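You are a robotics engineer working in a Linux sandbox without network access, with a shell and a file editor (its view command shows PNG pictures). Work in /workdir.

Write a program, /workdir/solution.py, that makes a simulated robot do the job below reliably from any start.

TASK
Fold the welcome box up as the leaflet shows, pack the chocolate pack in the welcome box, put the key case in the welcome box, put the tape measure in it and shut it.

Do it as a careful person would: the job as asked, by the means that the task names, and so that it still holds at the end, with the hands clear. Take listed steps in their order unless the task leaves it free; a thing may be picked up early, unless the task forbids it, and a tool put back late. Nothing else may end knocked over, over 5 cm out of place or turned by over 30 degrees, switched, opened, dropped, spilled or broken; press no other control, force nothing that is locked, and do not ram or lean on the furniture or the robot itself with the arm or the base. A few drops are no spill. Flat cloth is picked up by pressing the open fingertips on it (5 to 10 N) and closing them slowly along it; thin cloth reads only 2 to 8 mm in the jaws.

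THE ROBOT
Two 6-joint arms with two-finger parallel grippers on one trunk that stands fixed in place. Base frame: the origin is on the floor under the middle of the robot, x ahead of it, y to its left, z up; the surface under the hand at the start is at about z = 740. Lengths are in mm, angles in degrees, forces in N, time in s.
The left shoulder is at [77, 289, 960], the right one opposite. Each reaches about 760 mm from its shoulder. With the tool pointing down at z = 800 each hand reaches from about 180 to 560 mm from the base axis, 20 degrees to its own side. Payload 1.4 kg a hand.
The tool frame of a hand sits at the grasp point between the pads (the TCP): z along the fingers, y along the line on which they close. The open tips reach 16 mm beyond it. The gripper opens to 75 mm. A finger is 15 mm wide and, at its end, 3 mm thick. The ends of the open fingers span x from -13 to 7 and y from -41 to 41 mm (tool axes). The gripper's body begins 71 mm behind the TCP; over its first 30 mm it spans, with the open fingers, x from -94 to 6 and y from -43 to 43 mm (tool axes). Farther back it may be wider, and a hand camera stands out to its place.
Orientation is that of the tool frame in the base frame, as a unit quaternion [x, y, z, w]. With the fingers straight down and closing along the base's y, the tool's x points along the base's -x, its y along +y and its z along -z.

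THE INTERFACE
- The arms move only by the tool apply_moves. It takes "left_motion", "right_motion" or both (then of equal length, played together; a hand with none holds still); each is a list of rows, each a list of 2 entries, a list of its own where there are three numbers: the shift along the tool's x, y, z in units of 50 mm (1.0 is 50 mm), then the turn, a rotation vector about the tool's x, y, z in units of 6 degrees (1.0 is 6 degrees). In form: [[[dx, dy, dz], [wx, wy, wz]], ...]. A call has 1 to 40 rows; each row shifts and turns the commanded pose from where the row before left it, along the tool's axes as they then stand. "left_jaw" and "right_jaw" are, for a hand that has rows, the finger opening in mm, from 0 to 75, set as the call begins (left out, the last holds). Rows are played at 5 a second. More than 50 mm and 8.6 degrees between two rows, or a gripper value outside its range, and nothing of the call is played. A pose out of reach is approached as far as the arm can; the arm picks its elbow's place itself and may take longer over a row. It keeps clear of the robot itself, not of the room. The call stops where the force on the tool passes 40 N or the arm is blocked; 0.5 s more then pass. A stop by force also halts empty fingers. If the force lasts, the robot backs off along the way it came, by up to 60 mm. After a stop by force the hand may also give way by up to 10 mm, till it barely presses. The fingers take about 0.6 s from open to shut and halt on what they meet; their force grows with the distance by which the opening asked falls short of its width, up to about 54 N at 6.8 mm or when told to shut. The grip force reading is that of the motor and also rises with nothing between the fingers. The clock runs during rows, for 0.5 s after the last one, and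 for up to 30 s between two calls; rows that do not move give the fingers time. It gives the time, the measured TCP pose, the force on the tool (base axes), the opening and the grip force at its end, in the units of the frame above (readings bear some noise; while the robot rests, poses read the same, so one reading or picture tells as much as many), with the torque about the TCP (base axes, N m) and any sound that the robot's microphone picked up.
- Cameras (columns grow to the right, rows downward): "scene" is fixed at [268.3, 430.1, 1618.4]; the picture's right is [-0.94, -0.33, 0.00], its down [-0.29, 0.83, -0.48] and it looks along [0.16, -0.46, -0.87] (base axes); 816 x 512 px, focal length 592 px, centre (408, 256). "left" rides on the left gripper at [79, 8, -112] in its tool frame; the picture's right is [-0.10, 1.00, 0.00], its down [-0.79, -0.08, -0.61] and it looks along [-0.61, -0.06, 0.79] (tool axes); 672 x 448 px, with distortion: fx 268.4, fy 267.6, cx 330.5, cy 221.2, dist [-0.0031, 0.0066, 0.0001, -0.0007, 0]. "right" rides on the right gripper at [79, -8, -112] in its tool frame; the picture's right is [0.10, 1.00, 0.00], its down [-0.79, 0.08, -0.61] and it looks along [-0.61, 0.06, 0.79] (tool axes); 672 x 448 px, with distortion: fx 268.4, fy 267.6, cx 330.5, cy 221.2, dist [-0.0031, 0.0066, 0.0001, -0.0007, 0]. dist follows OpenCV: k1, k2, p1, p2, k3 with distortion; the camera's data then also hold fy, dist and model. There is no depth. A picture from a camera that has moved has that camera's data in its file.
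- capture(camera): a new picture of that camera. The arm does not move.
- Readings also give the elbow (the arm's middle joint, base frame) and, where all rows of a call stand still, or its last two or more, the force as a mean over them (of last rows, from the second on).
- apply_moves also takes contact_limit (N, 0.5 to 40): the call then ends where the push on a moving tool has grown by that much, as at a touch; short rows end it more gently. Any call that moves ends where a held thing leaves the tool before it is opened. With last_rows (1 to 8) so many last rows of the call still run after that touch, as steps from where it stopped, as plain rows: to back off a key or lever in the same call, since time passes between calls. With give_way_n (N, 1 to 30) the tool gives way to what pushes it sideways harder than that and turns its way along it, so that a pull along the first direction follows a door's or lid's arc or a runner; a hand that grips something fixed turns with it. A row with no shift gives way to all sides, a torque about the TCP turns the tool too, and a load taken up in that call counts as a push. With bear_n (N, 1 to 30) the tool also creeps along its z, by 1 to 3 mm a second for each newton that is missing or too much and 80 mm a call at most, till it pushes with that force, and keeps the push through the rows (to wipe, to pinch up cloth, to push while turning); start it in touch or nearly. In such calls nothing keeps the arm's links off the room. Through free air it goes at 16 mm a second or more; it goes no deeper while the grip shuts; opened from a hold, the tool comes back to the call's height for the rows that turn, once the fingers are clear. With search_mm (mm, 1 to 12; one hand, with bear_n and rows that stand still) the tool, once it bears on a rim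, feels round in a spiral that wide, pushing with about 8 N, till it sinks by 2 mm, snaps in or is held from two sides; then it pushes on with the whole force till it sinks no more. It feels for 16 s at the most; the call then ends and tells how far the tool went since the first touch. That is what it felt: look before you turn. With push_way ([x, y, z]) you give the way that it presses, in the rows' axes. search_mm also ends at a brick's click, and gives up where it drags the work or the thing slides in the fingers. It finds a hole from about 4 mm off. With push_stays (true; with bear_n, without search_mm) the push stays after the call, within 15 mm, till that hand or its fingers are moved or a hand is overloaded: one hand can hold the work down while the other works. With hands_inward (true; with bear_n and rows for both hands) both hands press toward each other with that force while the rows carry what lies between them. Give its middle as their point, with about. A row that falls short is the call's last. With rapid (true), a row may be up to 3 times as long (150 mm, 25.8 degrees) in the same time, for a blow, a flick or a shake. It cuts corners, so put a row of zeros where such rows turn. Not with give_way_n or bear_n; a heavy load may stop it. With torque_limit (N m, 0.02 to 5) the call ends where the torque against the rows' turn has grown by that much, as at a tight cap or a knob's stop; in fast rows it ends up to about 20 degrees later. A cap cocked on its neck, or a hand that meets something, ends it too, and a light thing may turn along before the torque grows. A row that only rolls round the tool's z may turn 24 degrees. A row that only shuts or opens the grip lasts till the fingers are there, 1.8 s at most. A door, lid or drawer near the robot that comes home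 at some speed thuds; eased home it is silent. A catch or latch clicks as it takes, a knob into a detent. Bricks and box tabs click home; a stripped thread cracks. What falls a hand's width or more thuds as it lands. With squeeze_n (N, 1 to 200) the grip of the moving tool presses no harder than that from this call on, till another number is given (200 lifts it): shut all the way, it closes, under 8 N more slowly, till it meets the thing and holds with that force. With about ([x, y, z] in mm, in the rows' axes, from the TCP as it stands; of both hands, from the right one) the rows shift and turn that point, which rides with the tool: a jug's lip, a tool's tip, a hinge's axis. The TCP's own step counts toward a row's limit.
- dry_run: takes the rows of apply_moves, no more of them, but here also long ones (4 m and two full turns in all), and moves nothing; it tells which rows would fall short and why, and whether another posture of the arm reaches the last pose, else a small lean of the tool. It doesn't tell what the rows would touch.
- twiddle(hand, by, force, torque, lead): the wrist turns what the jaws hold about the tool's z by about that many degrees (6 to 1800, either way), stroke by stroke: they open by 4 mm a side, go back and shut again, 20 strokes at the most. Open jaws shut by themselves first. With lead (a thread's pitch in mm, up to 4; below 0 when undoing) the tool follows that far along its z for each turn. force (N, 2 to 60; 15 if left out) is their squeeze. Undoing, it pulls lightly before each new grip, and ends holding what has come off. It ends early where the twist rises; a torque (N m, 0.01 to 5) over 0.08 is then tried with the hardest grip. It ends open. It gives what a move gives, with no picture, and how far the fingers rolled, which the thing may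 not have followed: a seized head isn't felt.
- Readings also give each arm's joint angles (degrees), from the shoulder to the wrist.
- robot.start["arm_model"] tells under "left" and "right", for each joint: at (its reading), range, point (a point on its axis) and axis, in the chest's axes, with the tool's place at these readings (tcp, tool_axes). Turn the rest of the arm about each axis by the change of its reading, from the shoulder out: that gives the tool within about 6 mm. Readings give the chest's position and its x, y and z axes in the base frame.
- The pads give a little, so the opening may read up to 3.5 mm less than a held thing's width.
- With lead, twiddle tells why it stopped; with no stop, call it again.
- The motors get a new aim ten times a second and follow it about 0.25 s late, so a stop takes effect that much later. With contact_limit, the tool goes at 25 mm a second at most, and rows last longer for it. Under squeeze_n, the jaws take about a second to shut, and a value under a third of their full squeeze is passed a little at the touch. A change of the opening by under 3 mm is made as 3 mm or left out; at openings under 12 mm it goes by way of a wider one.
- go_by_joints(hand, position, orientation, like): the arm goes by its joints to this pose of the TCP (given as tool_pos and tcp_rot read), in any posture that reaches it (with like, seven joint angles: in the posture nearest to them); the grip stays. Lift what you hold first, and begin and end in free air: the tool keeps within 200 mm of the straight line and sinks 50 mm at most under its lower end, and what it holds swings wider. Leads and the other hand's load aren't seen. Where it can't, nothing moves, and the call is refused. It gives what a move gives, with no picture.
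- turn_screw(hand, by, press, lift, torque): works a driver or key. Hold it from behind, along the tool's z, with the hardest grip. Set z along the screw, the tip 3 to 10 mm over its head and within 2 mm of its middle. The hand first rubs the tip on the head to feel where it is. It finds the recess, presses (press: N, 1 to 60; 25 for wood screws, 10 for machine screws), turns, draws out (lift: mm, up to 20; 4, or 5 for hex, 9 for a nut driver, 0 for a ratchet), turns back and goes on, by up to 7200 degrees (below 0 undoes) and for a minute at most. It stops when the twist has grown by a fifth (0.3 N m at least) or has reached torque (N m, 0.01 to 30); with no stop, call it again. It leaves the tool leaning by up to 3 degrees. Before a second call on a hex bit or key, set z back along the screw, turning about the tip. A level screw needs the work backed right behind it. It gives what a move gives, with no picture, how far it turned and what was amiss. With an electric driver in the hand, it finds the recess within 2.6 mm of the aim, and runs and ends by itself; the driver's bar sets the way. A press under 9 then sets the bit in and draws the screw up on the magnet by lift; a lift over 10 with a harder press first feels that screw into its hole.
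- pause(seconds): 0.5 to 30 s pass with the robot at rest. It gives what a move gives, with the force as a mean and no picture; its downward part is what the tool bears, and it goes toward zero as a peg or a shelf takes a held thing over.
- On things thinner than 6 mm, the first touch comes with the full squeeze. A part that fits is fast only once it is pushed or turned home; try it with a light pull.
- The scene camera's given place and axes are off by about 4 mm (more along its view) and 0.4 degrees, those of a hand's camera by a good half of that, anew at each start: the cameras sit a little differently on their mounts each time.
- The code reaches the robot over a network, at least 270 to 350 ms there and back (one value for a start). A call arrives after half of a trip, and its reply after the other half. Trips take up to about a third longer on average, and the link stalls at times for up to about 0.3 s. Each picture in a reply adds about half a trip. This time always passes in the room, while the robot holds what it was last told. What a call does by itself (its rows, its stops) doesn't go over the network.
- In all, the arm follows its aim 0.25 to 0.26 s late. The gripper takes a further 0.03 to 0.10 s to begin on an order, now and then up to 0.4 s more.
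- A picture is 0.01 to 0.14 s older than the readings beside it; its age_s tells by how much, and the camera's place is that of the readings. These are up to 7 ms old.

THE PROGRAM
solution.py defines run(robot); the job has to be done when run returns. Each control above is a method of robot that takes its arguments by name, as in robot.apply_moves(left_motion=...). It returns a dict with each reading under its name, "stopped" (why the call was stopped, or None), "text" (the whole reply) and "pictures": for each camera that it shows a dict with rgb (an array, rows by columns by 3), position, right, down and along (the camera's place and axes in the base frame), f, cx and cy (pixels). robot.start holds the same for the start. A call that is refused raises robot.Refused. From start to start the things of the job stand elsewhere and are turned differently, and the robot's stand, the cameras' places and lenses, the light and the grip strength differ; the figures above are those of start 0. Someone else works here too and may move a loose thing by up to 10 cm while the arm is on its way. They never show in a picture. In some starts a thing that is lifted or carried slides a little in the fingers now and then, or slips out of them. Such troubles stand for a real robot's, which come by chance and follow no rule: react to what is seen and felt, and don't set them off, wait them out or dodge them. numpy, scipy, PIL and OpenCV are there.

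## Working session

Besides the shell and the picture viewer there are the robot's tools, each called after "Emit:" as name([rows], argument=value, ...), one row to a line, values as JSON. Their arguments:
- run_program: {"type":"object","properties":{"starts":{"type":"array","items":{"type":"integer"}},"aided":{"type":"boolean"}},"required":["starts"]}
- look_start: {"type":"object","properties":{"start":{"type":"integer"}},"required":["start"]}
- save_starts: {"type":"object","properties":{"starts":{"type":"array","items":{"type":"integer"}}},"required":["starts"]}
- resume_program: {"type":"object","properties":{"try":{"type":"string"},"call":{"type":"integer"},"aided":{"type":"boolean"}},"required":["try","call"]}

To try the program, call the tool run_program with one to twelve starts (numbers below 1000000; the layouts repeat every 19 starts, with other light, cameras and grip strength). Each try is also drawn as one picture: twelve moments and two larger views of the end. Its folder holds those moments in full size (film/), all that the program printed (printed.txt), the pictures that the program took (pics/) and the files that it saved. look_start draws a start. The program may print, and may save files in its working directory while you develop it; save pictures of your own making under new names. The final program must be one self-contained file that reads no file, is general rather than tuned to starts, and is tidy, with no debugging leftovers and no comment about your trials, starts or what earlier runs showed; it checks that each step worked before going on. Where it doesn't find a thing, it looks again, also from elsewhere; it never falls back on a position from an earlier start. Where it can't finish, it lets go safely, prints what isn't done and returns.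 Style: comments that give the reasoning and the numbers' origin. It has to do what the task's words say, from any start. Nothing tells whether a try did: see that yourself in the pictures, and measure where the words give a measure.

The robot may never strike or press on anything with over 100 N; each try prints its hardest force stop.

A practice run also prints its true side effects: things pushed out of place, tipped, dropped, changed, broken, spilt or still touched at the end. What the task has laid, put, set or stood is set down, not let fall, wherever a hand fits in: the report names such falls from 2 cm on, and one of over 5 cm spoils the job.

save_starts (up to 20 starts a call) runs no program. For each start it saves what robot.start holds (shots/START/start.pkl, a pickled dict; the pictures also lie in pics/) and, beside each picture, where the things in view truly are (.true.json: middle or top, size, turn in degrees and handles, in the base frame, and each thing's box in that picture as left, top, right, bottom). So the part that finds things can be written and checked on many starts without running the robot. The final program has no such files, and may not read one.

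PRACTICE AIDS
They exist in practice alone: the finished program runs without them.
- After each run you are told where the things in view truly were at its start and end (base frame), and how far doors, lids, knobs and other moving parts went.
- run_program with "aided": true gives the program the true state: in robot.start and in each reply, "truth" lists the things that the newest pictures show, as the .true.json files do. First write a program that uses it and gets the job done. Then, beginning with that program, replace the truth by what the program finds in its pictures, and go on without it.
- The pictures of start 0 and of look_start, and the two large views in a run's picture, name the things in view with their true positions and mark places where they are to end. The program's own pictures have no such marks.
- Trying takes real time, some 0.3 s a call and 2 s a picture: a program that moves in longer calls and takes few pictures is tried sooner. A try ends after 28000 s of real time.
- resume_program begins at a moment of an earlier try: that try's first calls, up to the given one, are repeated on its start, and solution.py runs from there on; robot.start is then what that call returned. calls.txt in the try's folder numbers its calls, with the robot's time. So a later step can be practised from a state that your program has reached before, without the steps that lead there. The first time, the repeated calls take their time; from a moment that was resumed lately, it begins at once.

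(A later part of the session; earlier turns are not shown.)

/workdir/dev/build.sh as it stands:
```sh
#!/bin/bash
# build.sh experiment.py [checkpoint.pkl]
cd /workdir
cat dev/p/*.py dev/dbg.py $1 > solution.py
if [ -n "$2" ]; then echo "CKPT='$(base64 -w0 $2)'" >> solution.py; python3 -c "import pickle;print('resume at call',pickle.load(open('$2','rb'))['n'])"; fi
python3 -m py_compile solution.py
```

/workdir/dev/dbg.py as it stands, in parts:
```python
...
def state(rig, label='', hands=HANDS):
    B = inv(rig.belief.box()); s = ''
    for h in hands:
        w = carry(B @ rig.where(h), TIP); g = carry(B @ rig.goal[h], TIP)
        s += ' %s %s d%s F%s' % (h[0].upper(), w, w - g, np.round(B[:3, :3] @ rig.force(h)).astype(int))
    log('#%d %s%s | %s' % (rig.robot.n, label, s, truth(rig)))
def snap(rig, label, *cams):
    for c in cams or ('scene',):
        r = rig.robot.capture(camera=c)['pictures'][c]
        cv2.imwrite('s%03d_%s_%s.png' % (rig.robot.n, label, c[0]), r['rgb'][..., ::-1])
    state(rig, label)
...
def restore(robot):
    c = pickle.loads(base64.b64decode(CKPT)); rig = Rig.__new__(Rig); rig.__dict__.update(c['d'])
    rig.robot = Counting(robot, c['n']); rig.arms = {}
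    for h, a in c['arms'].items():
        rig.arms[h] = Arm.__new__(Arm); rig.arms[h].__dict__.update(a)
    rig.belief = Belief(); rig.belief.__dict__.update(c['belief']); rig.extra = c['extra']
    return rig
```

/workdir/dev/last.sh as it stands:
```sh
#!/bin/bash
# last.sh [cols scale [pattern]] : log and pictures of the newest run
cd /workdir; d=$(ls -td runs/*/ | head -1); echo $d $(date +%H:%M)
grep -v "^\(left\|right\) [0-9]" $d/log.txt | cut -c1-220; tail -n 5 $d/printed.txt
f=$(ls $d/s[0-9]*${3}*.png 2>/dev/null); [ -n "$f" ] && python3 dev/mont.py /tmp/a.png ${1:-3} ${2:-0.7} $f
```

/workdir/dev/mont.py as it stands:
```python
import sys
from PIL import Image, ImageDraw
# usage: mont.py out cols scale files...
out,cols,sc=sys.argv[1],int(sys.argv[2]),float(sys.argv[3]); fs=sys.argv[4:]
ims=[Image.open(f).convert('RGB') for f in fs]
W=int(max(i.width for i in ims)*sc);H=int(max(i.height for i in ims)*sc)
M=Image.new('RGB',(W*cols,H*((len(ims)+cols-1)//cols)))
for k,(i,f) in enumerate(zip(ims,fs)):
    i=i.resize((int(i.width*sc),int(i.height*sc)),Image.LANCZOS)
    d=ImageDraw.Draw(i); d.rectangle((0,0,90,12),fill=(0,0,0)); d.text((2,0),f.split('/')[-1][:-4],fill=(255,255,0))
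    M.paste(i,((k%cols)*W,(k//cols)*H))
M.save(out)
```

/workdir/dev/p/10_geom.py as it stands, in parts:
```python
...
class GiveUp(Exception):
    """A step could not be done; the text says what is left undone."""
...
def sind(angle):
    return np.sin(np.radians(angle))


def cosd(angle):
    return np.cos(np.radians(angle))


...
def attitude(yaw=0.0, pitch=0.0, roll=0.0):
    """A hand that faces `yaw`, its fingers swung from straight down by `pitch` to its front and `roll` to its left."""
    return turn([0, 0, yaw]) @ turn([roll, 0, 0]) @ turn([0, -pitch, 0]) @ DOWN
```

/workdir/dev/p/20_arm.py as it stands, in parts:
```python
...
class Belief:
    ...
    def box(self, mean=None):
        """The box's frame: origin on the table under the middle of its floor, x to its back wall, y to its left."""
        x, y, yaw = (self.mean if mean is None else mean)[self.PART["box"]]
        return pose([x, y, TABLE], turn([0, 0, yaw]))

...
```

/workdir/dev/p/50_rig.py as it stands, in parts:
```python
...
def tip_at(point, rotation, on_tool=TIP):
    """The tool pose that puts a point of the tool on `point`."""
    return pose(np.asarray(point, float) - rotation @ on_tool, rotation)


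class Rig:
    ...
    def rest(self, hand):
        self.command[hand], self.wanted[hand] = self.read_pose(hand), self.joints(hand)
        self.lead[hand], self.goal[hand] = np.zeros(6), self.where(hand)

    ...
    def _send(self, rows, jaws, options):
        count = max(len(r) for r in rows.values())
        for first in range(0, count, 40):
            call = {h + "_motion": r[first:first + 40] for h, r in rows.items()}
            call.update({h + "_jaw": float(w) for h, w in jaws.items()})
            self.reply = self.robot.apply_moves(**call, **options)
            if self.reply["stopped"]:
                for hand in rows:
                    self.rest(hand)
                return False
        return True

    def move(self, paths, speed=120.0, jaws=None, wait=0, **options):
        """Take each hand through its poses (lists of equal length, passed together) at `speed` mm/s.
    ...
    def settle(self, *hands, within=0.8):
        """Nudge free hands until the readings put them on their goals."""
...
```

View /tmp/a.png

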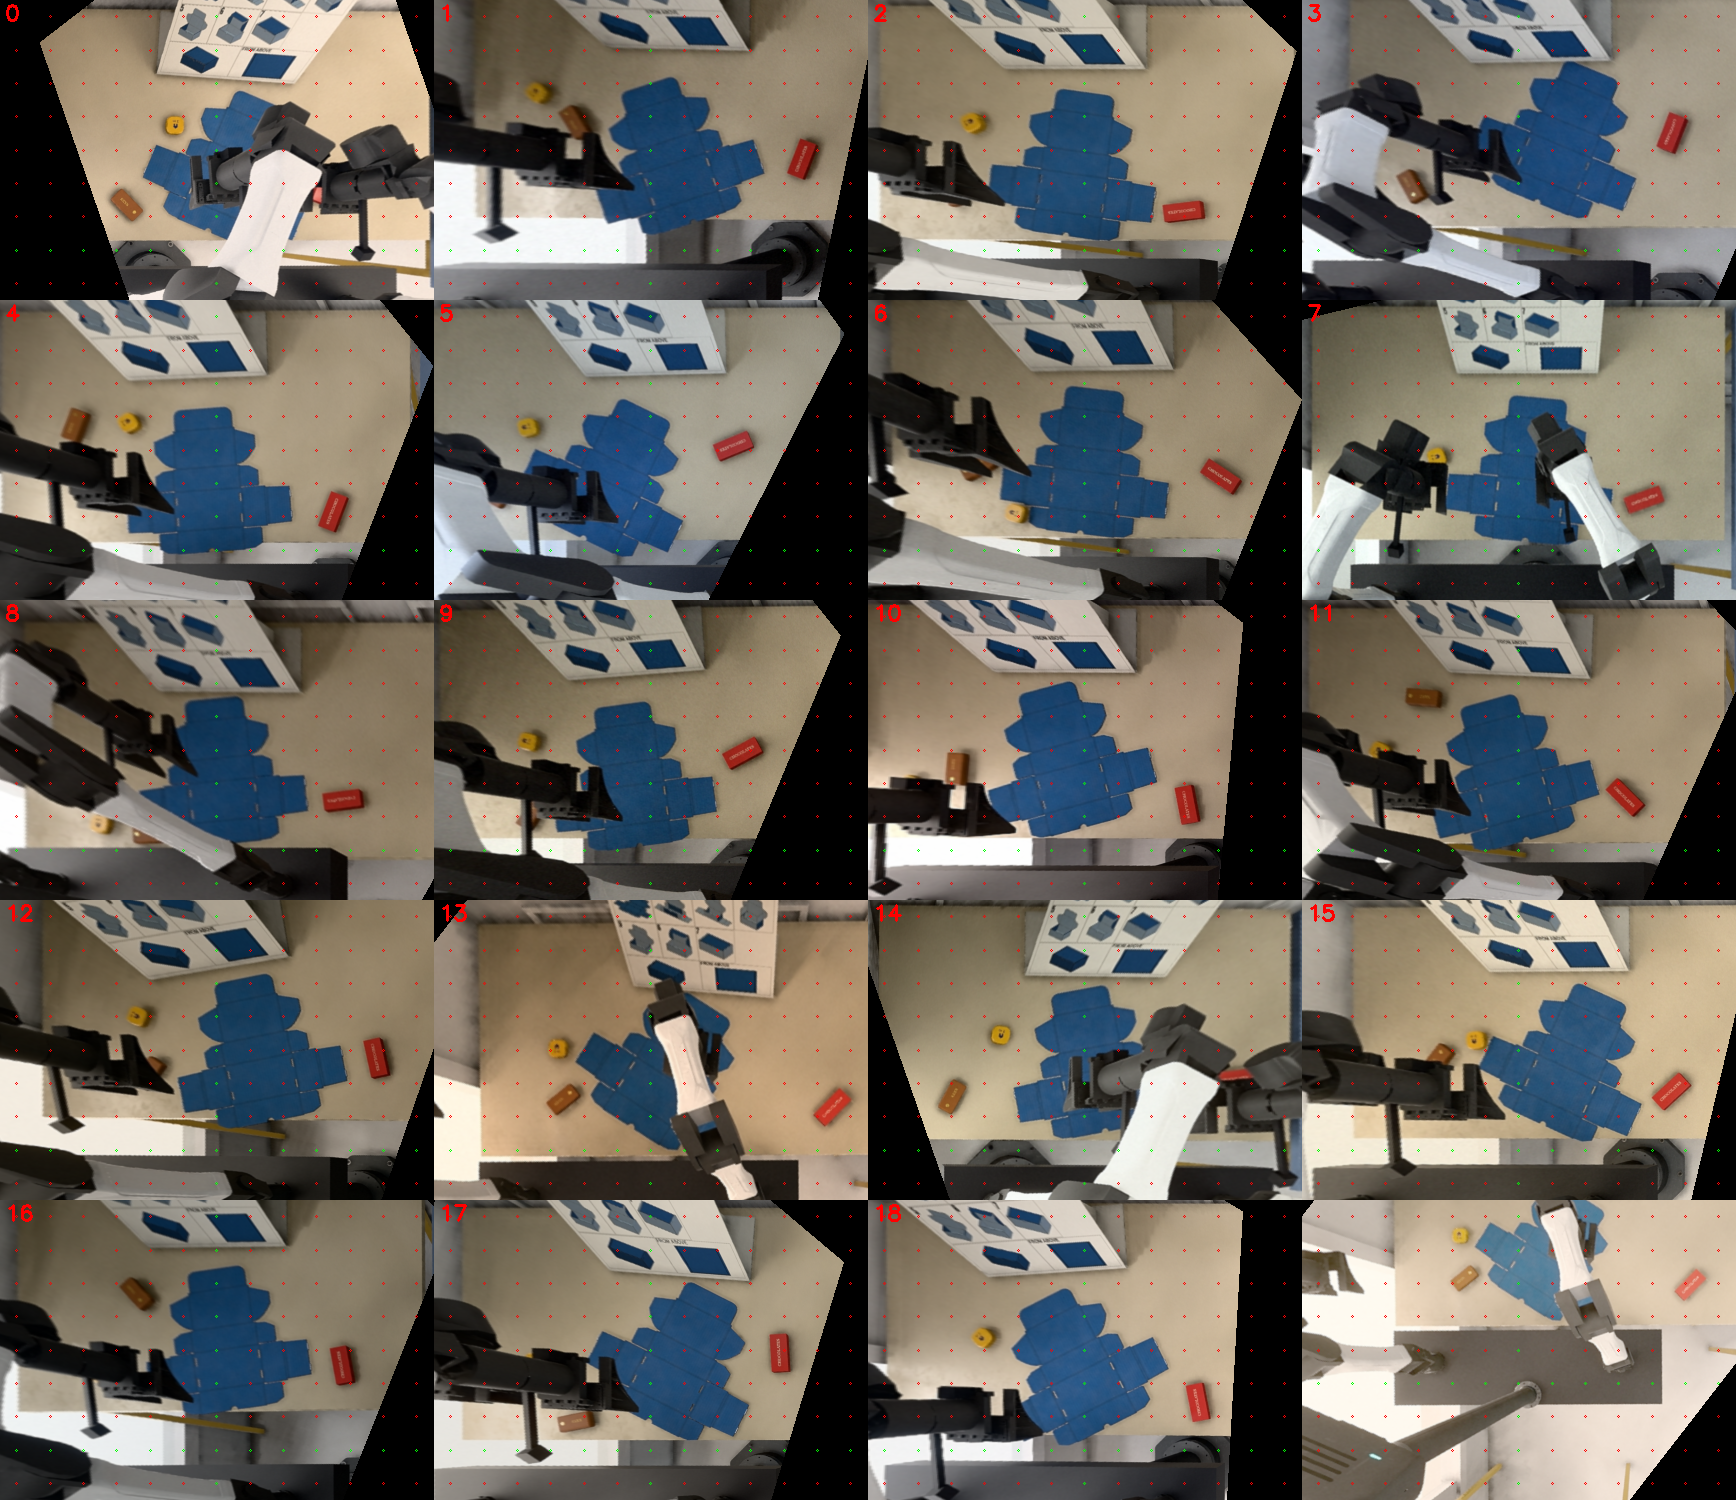

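```bash
cd /workdir; python3 - <<'EOF'
s=open('dev/p/50_rig.py').read()
s=s.replace('''            if self.reply["stopped"]:
''','''            if "out of reach" in self.reply["text"]:
                for hand in rows:
                    self.rest(hand)
                raise GiveUp("an arm fell short of its pose")
            if self.reply["stopped"]:
''')
open('dev/p/50_rig.py','w').write(s)
EOF
cat > dev/e5.py <<'EOF'
def run(robot):
    rig=restore(robot)
    B=rig.belief.box()
    Rr=attitude(50,20); 
    rig.move({'right':B@tip_at([20,-75,30],Rr)},150)
    rig.move({'right':B@tip_at([20,-75,-14],Rr)},60); state(rig,'hold')
    R=attitude(-90,15,5)
    corner=np.array([-0.5,3,15.5])
    def at(u,z,R=R): return B@tip_at([u,55,z],R,corner)
    rig.move({'left':[at(-135,60),at(-135,10)]},150); rig.settle('left'); 
    rig.move({'left':at(-135,0)},30); snap(rig,'down','scene','left')
    rig.move({'left':at(-122,0)},30); snap(rig,'push','left')
    for a in (10,20,40,60,90,110):
        r=62
        rig.move({'left':at(-59.3-r*cosd(a),r*sind(a)+2)},40); state(rig,'a%d'%a,['left'])
        if a in (20,90): snap(rig,'a%d'%a,'scene','left')
    rig.move({'left':[at(-90,55),at(-135,55)]},60); snap(rig,'rel','scene','left')
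    for i in range(2):
        rig.reply=rig.robot.pause(seconds=10); state(rig,'pause')
EOF
dev/build.sh dev/e5.py runs/006_start6/ck_cal.pkl
```

```text
resume at call 38
```

Emit:
resume_program(try="006_start6", call=38, aided=true)

```text
start 6: the program ran to its end; ended at 126 s after 26 calls; force stops 0; side effects: welcome box is still touched; picture: runs/007_start6/film.png
truly, at the start (base frame, mm): welcome box middle [368.0, -5.0, 741.0], turned -96.0 degrees; chocolate pack middle [411.0, -416.0, 748.0], turned -123.0 degrees; welcome box inside top [372.0, -6.0, 743.0], turned -96.0 degrees; key case middle [436.0, 300.0, 748.0], turned 118.0 degrees; tape measure middle [299.0, 187.0, 748.0], turned -18.0 degrees; welcome box right outer wall middle [353.0, -142.0, 741.0], turned to -0.0 degrees (shut 90.0, open 0.0); welcome box right front ear middle [263.0, -121.0, 741.0], turned to -0.0 degrees (shut 90.0, open 0.0); welcome box left front ear middle [290.0, 130.0, 741.0], turned to -0.0 degrees (shut 90.0, open 0.0); welcome box right wall top middle [349.0, -180.0, 741.0], turned to 0.0 degrees (shut 90.0, open 0.0); welcome box left outer wall middle [383.0, 132.0, 741.0], turned to -0.0 degrees (shut 90.0, open 0.0); welcome box front wall middle [276.0, 5.0, 741.0], turned to 0.0 degrees (shut 90.0, open 0.0); welcome box left wall top middle [387.0, 170.0, 741.0], turned to 0.0 degrees (shut 90.0, open 0.0); welcome box right inner wall middle [345.0, -217.0, 741.0], turned to 0.0 degrees (shut 90.0, open 0.0); welcome box left inner wall middle [391.0, 207.0, 741.0], turned to 0.0 degrees (shut 90.0, open 0.0); welcome box right back ear middle [446.0, -141.0, 741.0], turned to 0.0 degrees (shut 90.0, open 0.0);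 welcome box back wall middle [461.0, -15.0, 741.0], turned to -0.0 degrees (shut 90.0, open 0.0)
truly, at the end (base frame, mm): welcome box middle [369.0, -5.0, 741.0], turned -96.0 degrees; chocolate pack middle [411.0, -416.0, 748.0], turned -123.0 degrees; welcome box inside top [373.0, -5.0, 743.0], turned -96.0 degrees; key case middle [436.0, 300.0, 748.0], turned 118.0 degrees; tape measure middle [299.0, 187.0, 748.0], turned -18.0 degrees; welcome box right outer wall middle [354.0, -142.0, 741.0], turned to 0.0 degrees (shut 90.0, open 0.0); welcome box right back ear middle [447.0, -140.0, 741.0], turned to 0.0 degrees (shut 90.0, open 0.0); welcome box right wall top middle [350.0, -180.0, 742.0], turned to -0.0 degrees (shut 90.0, open 0.0); welcome box front wall middle [276.0, 5.0, 742.0], turned to 0.1 degrees (shut 90.0, open 0.0); welcome box left front ear middle [291.0, 131.0, 742.0], turned to -0.0 degrees (shut 90.0, open 0.0); welcome box back wall middle [462.0, -15.0, 741.0], turned to 0.0 degrees (shut 90.0, open 0.0); welcome box right front ear middle [263.0, -120.0, 742.0], turned to -0.0 degrees (shut 90.0, open 0.0); welcome box right inner wall middle [346.0, -217.0, 742.0], turned to -0.0 degrees (shut 90.0, open 0.0); welcome box right lid wing middle [540.0, -142.0, 741.0], turned to 0.0 degrees (shut 90.0, open 0.0); welcome box left outer wall middle [384.0, 132.0, 742.0], turned to -0.0 degrees (shut 90.0, open 0.0); welcome box lid middle [553.0, -25.0, 741.0], turned to -0.0 degrees (shut 90.0, open 0.0)
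truly, parts that move: welcome box right outer wall turns from 90 (shut) to 0 (open) degrees: -0 at the start, -0 to -0 on the way, 0 at the end; welcome box right front ear turns from 90 (shut) to 0 (open) degrees: -0 at the start, -0 to -0 on the way, -0 at the end; welcome box left front ear turns from 90 (shut) to 0 (open) degrees: -0 at the start, -0 to -0 on the way, -0 at the end; welcome box right wall top turns from 90 (shut) to 0 (open) degrees: 0 at the start, 0 to 0 on the way, -0 at the end; welcome box left outer wall turns from 90 (shut) to 0 (open) degrees: -0 at the start, -0 to -0 on the way, -0 at the end; welcome box front wall turns from 90 (shut) to 0 (open) degrees: 0 at the start, 0 to 0.1 on the way, 0.1 at the end; welcome box left wall top turns from 90 (shut) to 0 (open) degrees: 0 at the start, 0 to 0 on the way, 0 at the end; welcome box right inner wall turns from 90 (shut) to 0 (open) degrees: 0 at the start, 0 to 0 on the way, -0 at the end
```

```bash
cd /workdir; dev/last.sh 3 0.6
```

```text
runs/007_start6/ 20:03
#40 hold L [-141.3  391.2  193.6] d[-0.1  0.6  3.6] F[1 0 0] R [ 21.5 -76.2   1.5] d[ 1.5 -1.2 15.5] F[-2 -4 18] |  box [368.0, -5.0, 741.0] -6.0 tilt 0
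#47 down L [-138.7   58.1   -0.2] d[-0.7  3.1  0. ] F[-1  1  6] R [ 21.8 -76.4   1.6] d[ 1.8 -1.4 15.6] F[-3 -2 14] |  box [368.0, -5.0, 741.0] -6.0 tilt 0
#49 push L [-130.4   55.5   -0.1] d[-5.4  0.5  0.2] F[-2  1  5] R [ 21.8 -76.4   1.6] d[ 1.8 -1.4 15.6] F[-2 -3 14] |  box [368.0, -5.0, 741.0] -6.0 tilt 0
#50 a10 L [-124.    53.2   14.2] d[-0.7 -1.8  1.7] F[-1  0  0] |  box [368.0, -5.0, 741.0] -6.0 tilt 0
#51 a20 L [-121.7   54.6   23.9] d[-1.1 -0.4  0.9] F[ 0 -1 -1] |  box [368.0, -5.0, 741.0] -6.0 tilt 0
#53 a20 L [-121.7   54.6   23.9] d[-1.1 -0.4  0.9] F[ 0 -1 -1] R [ 21.8 -76.4   1.6] d[ 1.8 -1.4 15.6] F[-3 -3 17] |  box [368.0, -5.0, 741.0] -6.0 tilt 0
#54 a40 L [-109.9   54.    43.4] d[-0.2 -1.   1.8] F[-1  1  0] |  box [368.0, -5.0, 741.0] -6.0 tilt 0
#55 a60 L [-92.8  54.7  57.7] d[ 0.5 -0.3  2.3] F[-1  0  0] |  box [368.0, -5.0, 741.0] -6.0 tilt 0
#56 a90 L [-62.3  54.7  64.6] d[ 0.  -0.3  0.8] F[-1  1  0] |  box [368.0, -5.0, 741.0] -6.0 tilt 0
#58 a90 L [-62.3  54.7  64.6] d[ 0.  -0.3  0.8] F[-1  1  0] R [ 21.8 -76.2   1.7] d[ 1.8 -1.2 15.7] F[-3 -3 15] |  box [368.0, -5.0, 741.0] -6.0 tilt 0
#59 a110 L [-41.4  53.8  60.1] d[-0.3 -1.2  0.1] F[-1 -1  0] |  box [368.0, -5.0, 741.0] -6.0 tilt 0
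#62 rel L [-138.1   56.3   54.4] d[-0.1  1.3 -0.3] F[1 1 1] R [ 21.8 -76.1   1.7] d[ 1.8 -1.1 15.7] F[-3 -3 14] |  box [368.0, -5.0, 741.0] -6.0 tilt 0
#63 pause L [-138.6   56.2   54.3] d[-0.6  1.2 -0.4] F[0 0 1] R [ 21.9 -76.    1.7] d[ 1.9 -1.  15.7] F[-4 -4 14] |  box [369.0, -5.0, 741.0] -6.0 tilt 0
#64 pause L [-138.9   56.4   54.3] d[-0.9  1.4 -0.4] F[1 0 0] R [ 22.  -75.9   1.7] d[ 2.  -0.9 15.7] F[-3 -2 14] |  box [369.0, -5.0, 741.0] -6.0 tilt 0
```

View /tmp/a.png

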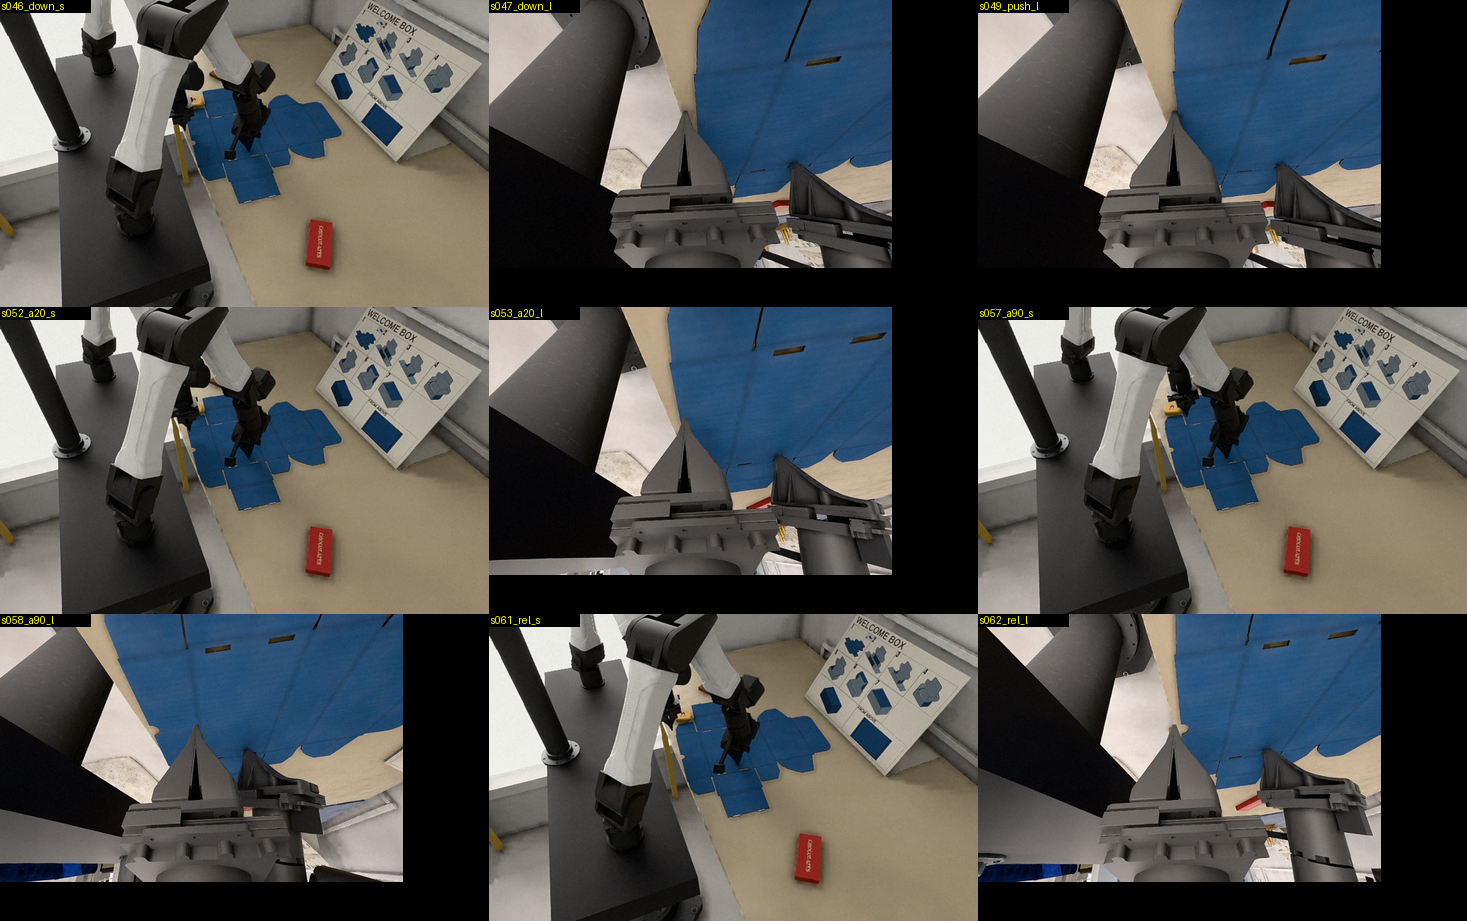

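```bash
cd /workdir; cat > dev/e5.py <<'EOF'
def run(robot):
    rig=restore(robot)
    B=rig.belief.box()
    Rr=attitude(50,20); 
    rig.move({'right':B@tip_at([0,30,30],Rr)},150)
    rig.move({'right':B@tip_at([0,30,-14],Rr)},60); state(rig,'hold')
    for k,(jaw,roll,push) in enumerate(((0,-5,15),(40,-12,15),(40,-30,15),(40,-45,15),(40,-62,15))):
        R=attitude(0,0,roll)
        corner=np.array([-0.5,jaw/2+3,15.5]) if jaw else np.array([-.5,0,15.5])
        def at(v,z,R=R): return B@tip_at([0,v,z],R,corner)
        rig.move({'left':[at(258,40),at(258,8)]},150,jaws={'left':jaw}); rig.settle('left'); 
        rig.move({'left':at(258,-1)},30); state(rig,'down%d'%k,['left'])
        rig.move({'left':at(248-push,-1)},30); snap(rig,'push%d'%k,'left')
        rig.move({'left':at(248-push,6)},15); state(rig,'up6',['left'])
        rig.move({'left':at(246-push,20)},30); snap(rig,'lift%d'%k,'left')
        rig.move({'left':[at(265,20)]},60); state(rig,'rel',['left'])
EOF
dev/build.sh dev/e5.py runs/006_start6/ck_cal.pkl
```

```text
resume at call 38
```

Emit:
resume_program(try="006_start6", call=38, aided=true)

```text
start 6: the program ran to its end; ended at 147 s after 56 calls; force stops 0; side effects: welcome box is still touched; picture: runs/008_start6/film.png
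truly, at the start (base frame, mm): welcome box middle [368.0, -5.0, 741.0], turned -96.0 degrees; chocolate pack middle [411.0, -416.0, 748.0], turned -123.0 degrees; welcome box inside top [372.0, -6.0, 743.0], turned -96.0 degrees; key case middle [436.0, 300.0, 748.0], turned 118.0 degrees; tape measure middle [299.0, 187.0, 748.0], turned -18.0 degrees; welcome box right outer wall middle [353.0, -142.0, 741.0], turned to -0.0 degrees (shut 90.0, open 0.0); welcome box right front ear middle [263.0, -121.0, 741.0], turned to -0.0 degrees (shut 90.0, open 0.0); welcome box left front ear middle [290.0, 130.0, 741.0], turned to -0.0 degrees (shut 90.0, open 0.0); welcome box right wall top middle [349.0, -180.0, 741.0], turned to 0.0 degrees (shut 90.0, open 0.0); welcome box left outer wall middle [383.0, 132.0, 741.0], turned to -0.0 degrees (shut 90.0, open 0.0); welcome box front wall middle [276.0, 5.0, 741.0], turned to 0.0 degrees (shut 90.0, open 0.0); welcome box left wall top middle [387.0, 170.0, 741.0], turned to 0.0 degrees (shut 90.0, open 0.0); welcome box right inner wall middle [345.0, -217.0, 741.0], turned to 0.0 degrees (shut 90.0, open 0.0); welcome box left inner wall middle [391.0, 207.0, 741.0], turned to 0.0 degrees (shut 90.0, open 0.0); welcome box right back ear middle [446.0, -141.0, 741.0], turned to 0.0 degrees (shut 90.0, open 0.0); welcome box back wall middle [461.0, -15.0, 741.0], turned to -0.0 degrees (shut 90.0, open 0.0)
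truly, at the end (base frame, mm): welcome box middle [369.0, -5.0, 741.0], turned -96.0 degrees; chocolate pack middle [411.0, -416.0, 748.0], turned -123.0 degrees; welcome box inside top [373.0, -6.0, 743.0], turned -96.0 degrees; key case middle [431.0, 287.0, 748.0], turned 126.0 degrees; tape measure middle [299.0, 187.0, 748.0], turned -18.0 degrees; welcome box left inner wall middle [392.0, 207.0, 742.0], turned to 0.6 degrees (shut 90.0, open 0.0); welcome box front wall middle [276.0, 5.0, 742.0], turned to 0.0 degrees (shut 90.0, open 0.0); welcome box left wall top middle [388.0, 170.0, 742.0], turned to 0.6 degrees (shut 90.0, open 0.0); welcome box back wall middle [462.0, -15.0, 741.0], turned to -0.0 degrees (shut 90.0, open 0.0); welcome box left outer wall middle [384.0, 132.0, 742.0], turned to 0.0 degrees (shut 90.0, open 0.0); welcome box left front ear middle [291.0, 131.0, 742.0], turned to 0.0 degrees (shut 90.0, open 0.0); welcome box left back ear middle [474.0, 110.0, 742.0], turned to 0.0 degrees (shut 90.0, open 0.0); welcome box right outer wall middle [353.0, -142.0, 741.0], turned to 0.0 degrees (shut 90.0, open 0.0); welcome box right front ear middle [263.0, -120.0, 742.0], turned to 0.0 degrees (shut 90.0, open 0.0); welcome box right back ear middle [446.0, -141.0, 742.0], turned to 0.0 degrees (shut 90.0, open 0.0); welcome box lid middle [553.0, -26.0, 741.0], turned to -0.0 degrees (shut 90.0, open 0.0)
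truly, parts that move: welcome box right outer wall turns from 90 (shut) to 0 (open) degrees: -0 at the start, -0 to -0 on the way, 0 at the end; welcome box right front ear turns from 90 (shut) to 0 (open) degrees: -0 at the start, -0 to -0 on the way, 0 at the end; welcome box left front ear turns from 90 (shut) to 0 (open) degrees: -0 at the start, -0 to -0 on the way, 0 at the end; welcome box right wall top turns from 90 (shut) to 0 (open) degrees: 0 at the start, 0 to 0 on the way, 0 at the end; welcome box left outer wall turns from 90 (shut) to 0 (open) degrees: -0 at the start, -0 to 5.4 on the way, 0 at the end; welcome box front wall turns from 90 (shut) to 0 (open) degrees: 0 at the start, 0 to 0 on the way, 0 at the end; welcome box left wall top turns from 90 (shut) to 0 (open) degrees: 0 at the start, 0 to 3.9 on the way, 0.6 at the end; welcome box right inner wall turns from 90 (shut) to 0 (open) degrees: 0 at the start, 0 to 0 on the way, 0 at the end
```

```bash
cd /workdir; dev/last.sh 4 0.6 | sed 's/ R \[.*|/ |/; s/box \[.*//'
```

```text
runs/008_start6/ 20:06
#40 hold L [-141.3  391.1  193.6] d[-0.1  0.5  3.6] F[1 0 0] |  
#45 down0 L [ -1.1 257.5  -1.3] d[-1.1 -0.5 -0.3] F[-1  0  0] |  
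#47 push0 L [ -1.2 245.7  -1.3] d[-1.2 12.7 -0.3] F[0 3 2] |  
#48 up6 L [ -0.7 245.7   4.8] d[-0.7 12.7 -1.2] F[1 2 0] | Lo=2 Lt=1 Li=1 
#50 lift0 L [ -1.  243.7  19.3] d[-1.  12.7 -0.7] F[-1  3  0] | Lo=4 Lt=4 Li=4 
#51 rel L [ -0.6 266.4  20.6] d[-0.6  1.4  0.6] F[-1  0  0] | Li=1 
#56 down1 L [ -3.1 235.9   3.7] d[-3.1  0.4 -0.1] F[1 1 2] | Li=1 
#58 push1 L [ -2.4 223.7   3. ] d[-2.4 13.2 -0.8] F[1 3 2] | Li=1 
#59 up6 L [ -2.4 223.5   7.9] d[-2.4 13.  -2.9] F[-1  3  0] | Lo=2 Li=1 
#61 lift1 L [ -2.5 221.9  23.4] d[-2.5 13.4 -1.3] F[0 3 0] | Lo=5 Lt=4 Li=3 
#62 rel L [ -0.3 244.1  24.9] d[-0.3  1.6  0.2] F[ 0 -1  0] | Li=1 
#67 down2 L [ -0.2 239.2  10.4] d[-0.2  1.1 -0.1] F[-1  0  2] | Li=1 
#69 push2 L [  0.2 225.9  10.3] d[ 0.2 12.8 -0.2] F[1 4 3] | Li=1 
#70 up6 L [ -0.6 225.7  13.2] d[-0.6 12.6 -4.3] F[-1  4  0] | Lo=1 Li=1 
#72 lift2 L [ -0.3 224.7  27.5] d[-0.3 13.6 -4. ] F[-2  1 -1] | Lo=5 Lt=3 Li=2 
#73 rel L [ -1.9 248.9  28.8] d[-1.9  3.8 -2.7] F[ 0 -1  0] | Lt=1 Li=1 
#78 down3 L [ -2.6 241.1  16.5] d[-2.6 -0.6  1.2] F[1 0 2] | Lt=1 Li=1 
#80 push3 L [ -1.1 228.9  15.6] d[-1.1 12.1  0.3] F[1 6 3] | Lt=1 Li=1 
#81 up6 L [ -1.7 228.9  16.8] d[-1.7 12.1 -5.5] F[ 0  3 -1] | Lt=1 Li=1 
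#83 lift3 L [ -1.5 223.5  31.8] d[-1.5  8.8 -4.5] F[0 0 0] | Lt=1 Li=1 
#84 rel L [ -0.9 250.3  36.3] d[-0.9  1.6  0.1] F[0 0 0] | Lt=1 Li=1 
#88 down4 L [  0.6 246.3  29. ] d[ 0.6 -0.9  9.7] F[-1  0  4] | Lt=1 Li=1 
#90 push4 L [ -0.5 225.   28. ] d[-0.5  2.8  8.7] F[0 2 4] | Lt=1 Li=1 
#91 up6 L [ -0.9 222.2  28.5] d[-0.9 -0.   2.2] F[0 0 1] | Lt=1 Li=1 
#93 lift4 L [ -0.6 219.4  40. ] d[-0.6 -0.8 -0.3] F[0 0 0] | Lt=1 Li=1 
#94 rel L [ -0.  254.5  40.8] d[-0.   0.3  0.5] F[-1 -1  0] | Lt=1 Li=1 
```

View /tmp/a.png

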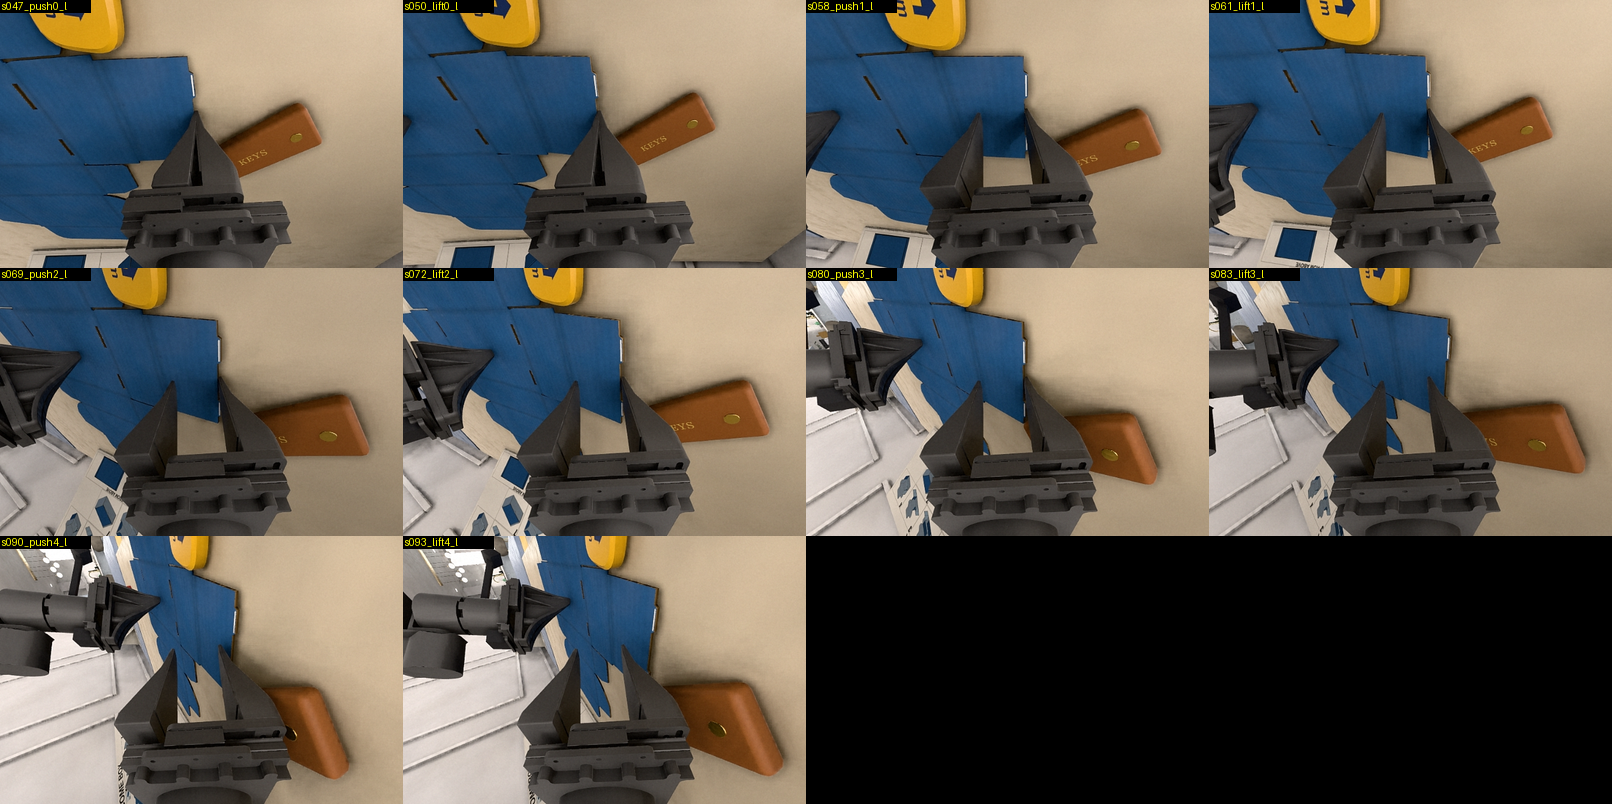

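```bash
cd /workdir; cat > dev/e5.py <<'EOF'
def run(robot):
    rig=restore(robot)
    B=rig.belief.box()
    Rr=attitude(50,20); 
    rig.move({'right':B@tip_at([45,-85,30],Rr)},150)
    rig.move({'right':B@tip_at([45,-85,-14],Rr)},60); state(rig,'hold')
    R=attitude(-90,0,5)
    corner=np.array([-0.5,3,15.5])
    def at(u,z,R=R): return B@tip_at([u,75,z],R,corner)
    rig.move({'left':[at(-134,60),at(-134,10)]},150); rig.settle('left'); 
    rig.move({'left':at(-134,-1)},30); 
    rig.move({'left':at(-112,-1)},30); snap(rig,'push','left')
    def arc(a): return at(-59.3-68*cosd(a)+15*max(0,1-a/50),68*sind(a)-1-np.clip(a-30,0,30)/2)
    for a in (5,10,20,30,45,60):
        rig.move({'left':arc(a)},30); state(rig,'a%d'%a,['left'])
    snap(rig,'a60','left')
    rig.move({'left':[at(-137,40)]},60); state(rig,'rel',['left'])
    rig.move({'left':[at(-137,10)]},60); 
    for top in (90,110,130,150):
        rig.move({'left':[arc(a) for a in range(45 if top==90 else 60,top+1,5)]},60); state(rig,'a%d'%top,['left'])
        if top==130: snap(rig,'a%d'%top,'scene','left')
        rig.move({'left':[arc(a) for a in range(top,55,-10)]+[at(-137,35)]},60); state(rig,'rel',['left'])
        rig.reply=rig.robot.pause(seconds=10); state(rig,'pause',['left'])
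    snap(rig,'end','scene','left')
    rig.reply=rig.robot.pause(seconds=30); state(rig,'pause',['left'])
EOF
dev/build.sh dev/e5.py runs/006_start6/ck_cal.pkl
```

```text
resume at call 38
```

Emit:
resume_program(try="006_start6", call=38, aided=true)

```text
start 6: the program ran to its end; ended at 206 s after 35 calls; force stops 0; side effects: welcome box is still touched; picture: runs/009_start6/film.png
truly, at the start (base frame, mm): welcome box middle [368.0, -5.0, 741.0], turned -96.0 degrees; chocolate pack middle [411.0, -416.0, 748.0], turned -123.0 degrees; welcome box inside top [372.0, -6.0, 743.0], turned -96.0 degrees; key case middle [436.0, 300.0, 748.0], turned 118.0 degrees; tape measure middle [299.0, 187.0, 748.0], turned -18.0 degrees; welcome box right outer wall middle [353.0, -142.0, 741.0], turned to -0.0 degrees (shut 90.0, open 0.0); welcome box right front ear middle [263.0, -121.0, 741.0], turned to -0.0 degrees (shut 90.0, open 0.0); welcome box left front ear middle [290.0, 130.0, 741.0], turned to -0.0 degrees (shut 90.0, open 0.0); welcome box right wall top middle [349.0, -180.0, 741.0], turned to 0.0 degrees (shut 90.0, open 0.0); welcome box left outer wall middle [383.0, 132.0, 741.0], turned to -0.0 degrees (shut 90.0, open 0.0); welcome box front wall middle [276.0, 5.0, 741.0], turned to 0.0 degrees (shut 90.0, open 0.0); welcome box left wall top middle [387.0, 170.0, 741.0], turned to 0.0 degrees (shut 90.0, open 0.0); welcome box right inner wall middle [345.0, -217.0, 741.0], turned to 0.0 degrees (shut 90.0, open 0.0); welcome box left inner wall middle [391.0, 207.0, 741.0], turned to 0.0 degrees (shut 90.0, open 0.0); welcome box right back ear middle [446.0, -141.0, 741.0], turned to 0.0 degrees (shut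 90.0, open 0.0); welcome box back wall middle [461.0, -15.0, 741.0], turned to -0.0 degrees (shut 90.0, open 0.0)
truly, at the end (base frame, mm): welcome box middle [373.0, -3.0, 741.0], turned -97.0 degrees; chocolate pack middle [411.0, -416.0, 748.0], turned -123.0 degrees; welcome box inside top [377.0, -4.0, 743.0], turned -97.0 degrees; key case middle [436.0, 300.0, 748.0], turned 118.0 degrees; tape measure middle [300.0, 189.0, 748.0], turned -14.0 degrees; welcome box right back ear middle [448.0, -140.0, 742.0], turned to 0.0 degrees (shut 90.0, open 0.0); welcome box right outer wall middle [355.0, -140.0, 741.0], turned to 0.0 degrees (shut 90.0, open 0.0); welcome box left front ear middle [298.0, 134.0, 742.0], turned to 0.0 degrees (shut 90.0, open 0.0); welcome box right wall top middle [350.0, -177.0, 742.0], turned to -0.0 degrees (shut 90.0, open 0.0); welcome box front wall middle [280.0, 9.0, 742.0], turned to 0.7 degrees (shut 90.0, open 0.0); welcome box back wall middle [466.0, -15.0, 741.0], turned to 0.0 degrees (shut 90.0, open 0.0); welcome box right inner wall middle [345.0, -214.0, 742.0], turned to -0.0 degrees (shut 90.0, open 0.0); welcome box right front ear middle [265.0, -116.0, 742.0], turned to 0.0 degrees (shut 90.0, open 0.0); welcome box right lid wing middle [542.0, -144.0, 742.0], turned to 0.0 degrees (shut 90.0, open 0.0); welcome box left outer wall middle [391.0, 134.0, 742.0], turned to -0.0 degrees (shut 90.0, open 0.0); welcome box lid middle [557.0, -27.0, 742.0], turned to -0.0 degrees (shut 90.0, open 0.0)
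truly, parts that move: welcome box right outer wall turns from 90 (shut) to 0 (open) degrees: -0 at the start, -0 to -0 on the way, 0 at the end; welcome box right front ear turns from 90 (shut) to 0 (open) degrees: -0 at the start, -0 to -0 on the way, 0 at the end; welcome box left front ear turns from 90 (shut) to 0 (open) degrees: -0 at the start, -0 to -0 on the way, 0 at the end; welcome box right wall top turns from 90 (shut) to 0 (open) degrees: 0 at the start, 0 to 0 on the way, -0 at the end; welcome box left outer wall turns from 90 (shut) to 0 (open) degrees: -0 at the start, -0 to -0 on the way, -0 at the end; welcome box front wall turns from 90 (shut) to 0 (open) degrees: 0 at the start, 0 to 0.7 on the way, 0.7 at the end; welcome box left wall top turns from 90 (shut) to 0 (open) degrees: 0 at the start, 0 to 0 on the way, 0 at the end; welcome box right inner wall turns from 90 (shut) to 0 (open) degrees: 0 at the start, 0 to 0 on the way, -0 at the end
```

```bash
cd /workdir; dev/last.sh 3 0.6 | sed 's/ R \[.*|/ |/; s/box \[.*//'
```

```text
runs/009_start6/ 20:11
#40 hold L [-141.3  391.1  193.6] d[-0.1  0.5  3.6] F[1 0 0] |  
#47 push L [-124.1   80.5   -1.3] d[-9.1  5.5 -0.1] F[-2  0  0] |  
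#48 a5 L [-120.4   76.4    5.6] d[-3.9  1.4  0.9] F[ 0 -1  0] | F=1 
#49 a10 L [-117.9   73.9   11.2] d[-0.7 -1.1  0.7] F[ 1  0 -1] | F=1 
#50 a20 L [-117.3   74.2   22.6] d[-0.1 -0.8  0.7] F[0 1 0] | F=1 
#51 a30 L [-115.2   74.    33.2] d[ 0.  -1.   0.5] F[0 0 0] | F=1 
#52 a45 L [-109.1   73.8   40. ] d[-0.2 -1.2  0.6] F[-1  0 -1] | F=1 
#53 a60 L [-98.1  73.5  41.6] d[-1.8 -1.5 -1.1] F[-1 -1  0] | F=1 
#54 a60 L [-98.1  73.5  41.6] d[-1.8 -1.5 -1.1] F[-1 -1  0] | F=1 
#55 rel L [-139.9   75.7   38. ] d[ 0.   0.7 -1.7] F[ 1 -1 -1] | F=1 
#57 a90 L [-62.1  73.7  51. ] d[ 0.2 -1.3 -0.8] F[-1  1  0] | F=1 
#58 rel L [-140.8   74.8   35.1] d[-0.8 -0.2  0.3] F[ 2  1 -1] | F=1 
#59 pause L [-141.3   74.7   35. ] d[-1.3 -0.3  0.2] F[2 0 0] | F=1 
#60 a110 L [-39.7  74.9  48.3] d[-0.6 -0.1  0.7] F[ 0 -1  0] | F=1 
#61 rel L [-140.6   77.4   33.1] d[-0.6  2.4 -1.7] F[ 0 -1  0] | F=1 
#62 pause L [-140.7   77.6   33. ] d[-0.8  2.6 -1.8] F[0 1 0] | F=1 
#63 a130 L [-19.8  73.6  35.3] d[-1.2 -1.4 -0.5] F[0 1 0] | F=1 
#65 a130 L [-19.8  73.6  35.3] d[-1.2 -1.4 -0.5] F[0 1 0] | F=1 
#66 rel L [-140.    75.5   34.4] d[-0.1  0.5 -0.3] F[ 0 -1  0] | F=1 
#67 pause L [-140.7   76.2   34.1] d[-0.7  1.2 -0.6] F[ 0 -1  0] | F=1 
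#68 a150 L [-3.4 73.4 18.1] d[-0.  -1.6  0.3] F[-1  0  1] | F=1 
#69 rel L [-140.8   76.3   34.4] d[-0.8  1.3 -0.4] F[ 1 -2  0] | F=1 
#70 pause L [-141.    76.6   34.3] d[-1.   1.6 -0.5] F[-1 -1  0] | F=1 
#72 end L [-141.    76.6   34.3] d[-1.   1.6 -0.5] F[-1 -1  0] | F=1 
#73 pause L [-141.3   76.7   34.5] d[-1.3  1.7 -0.3] F[0 0 0] | F=1 
```

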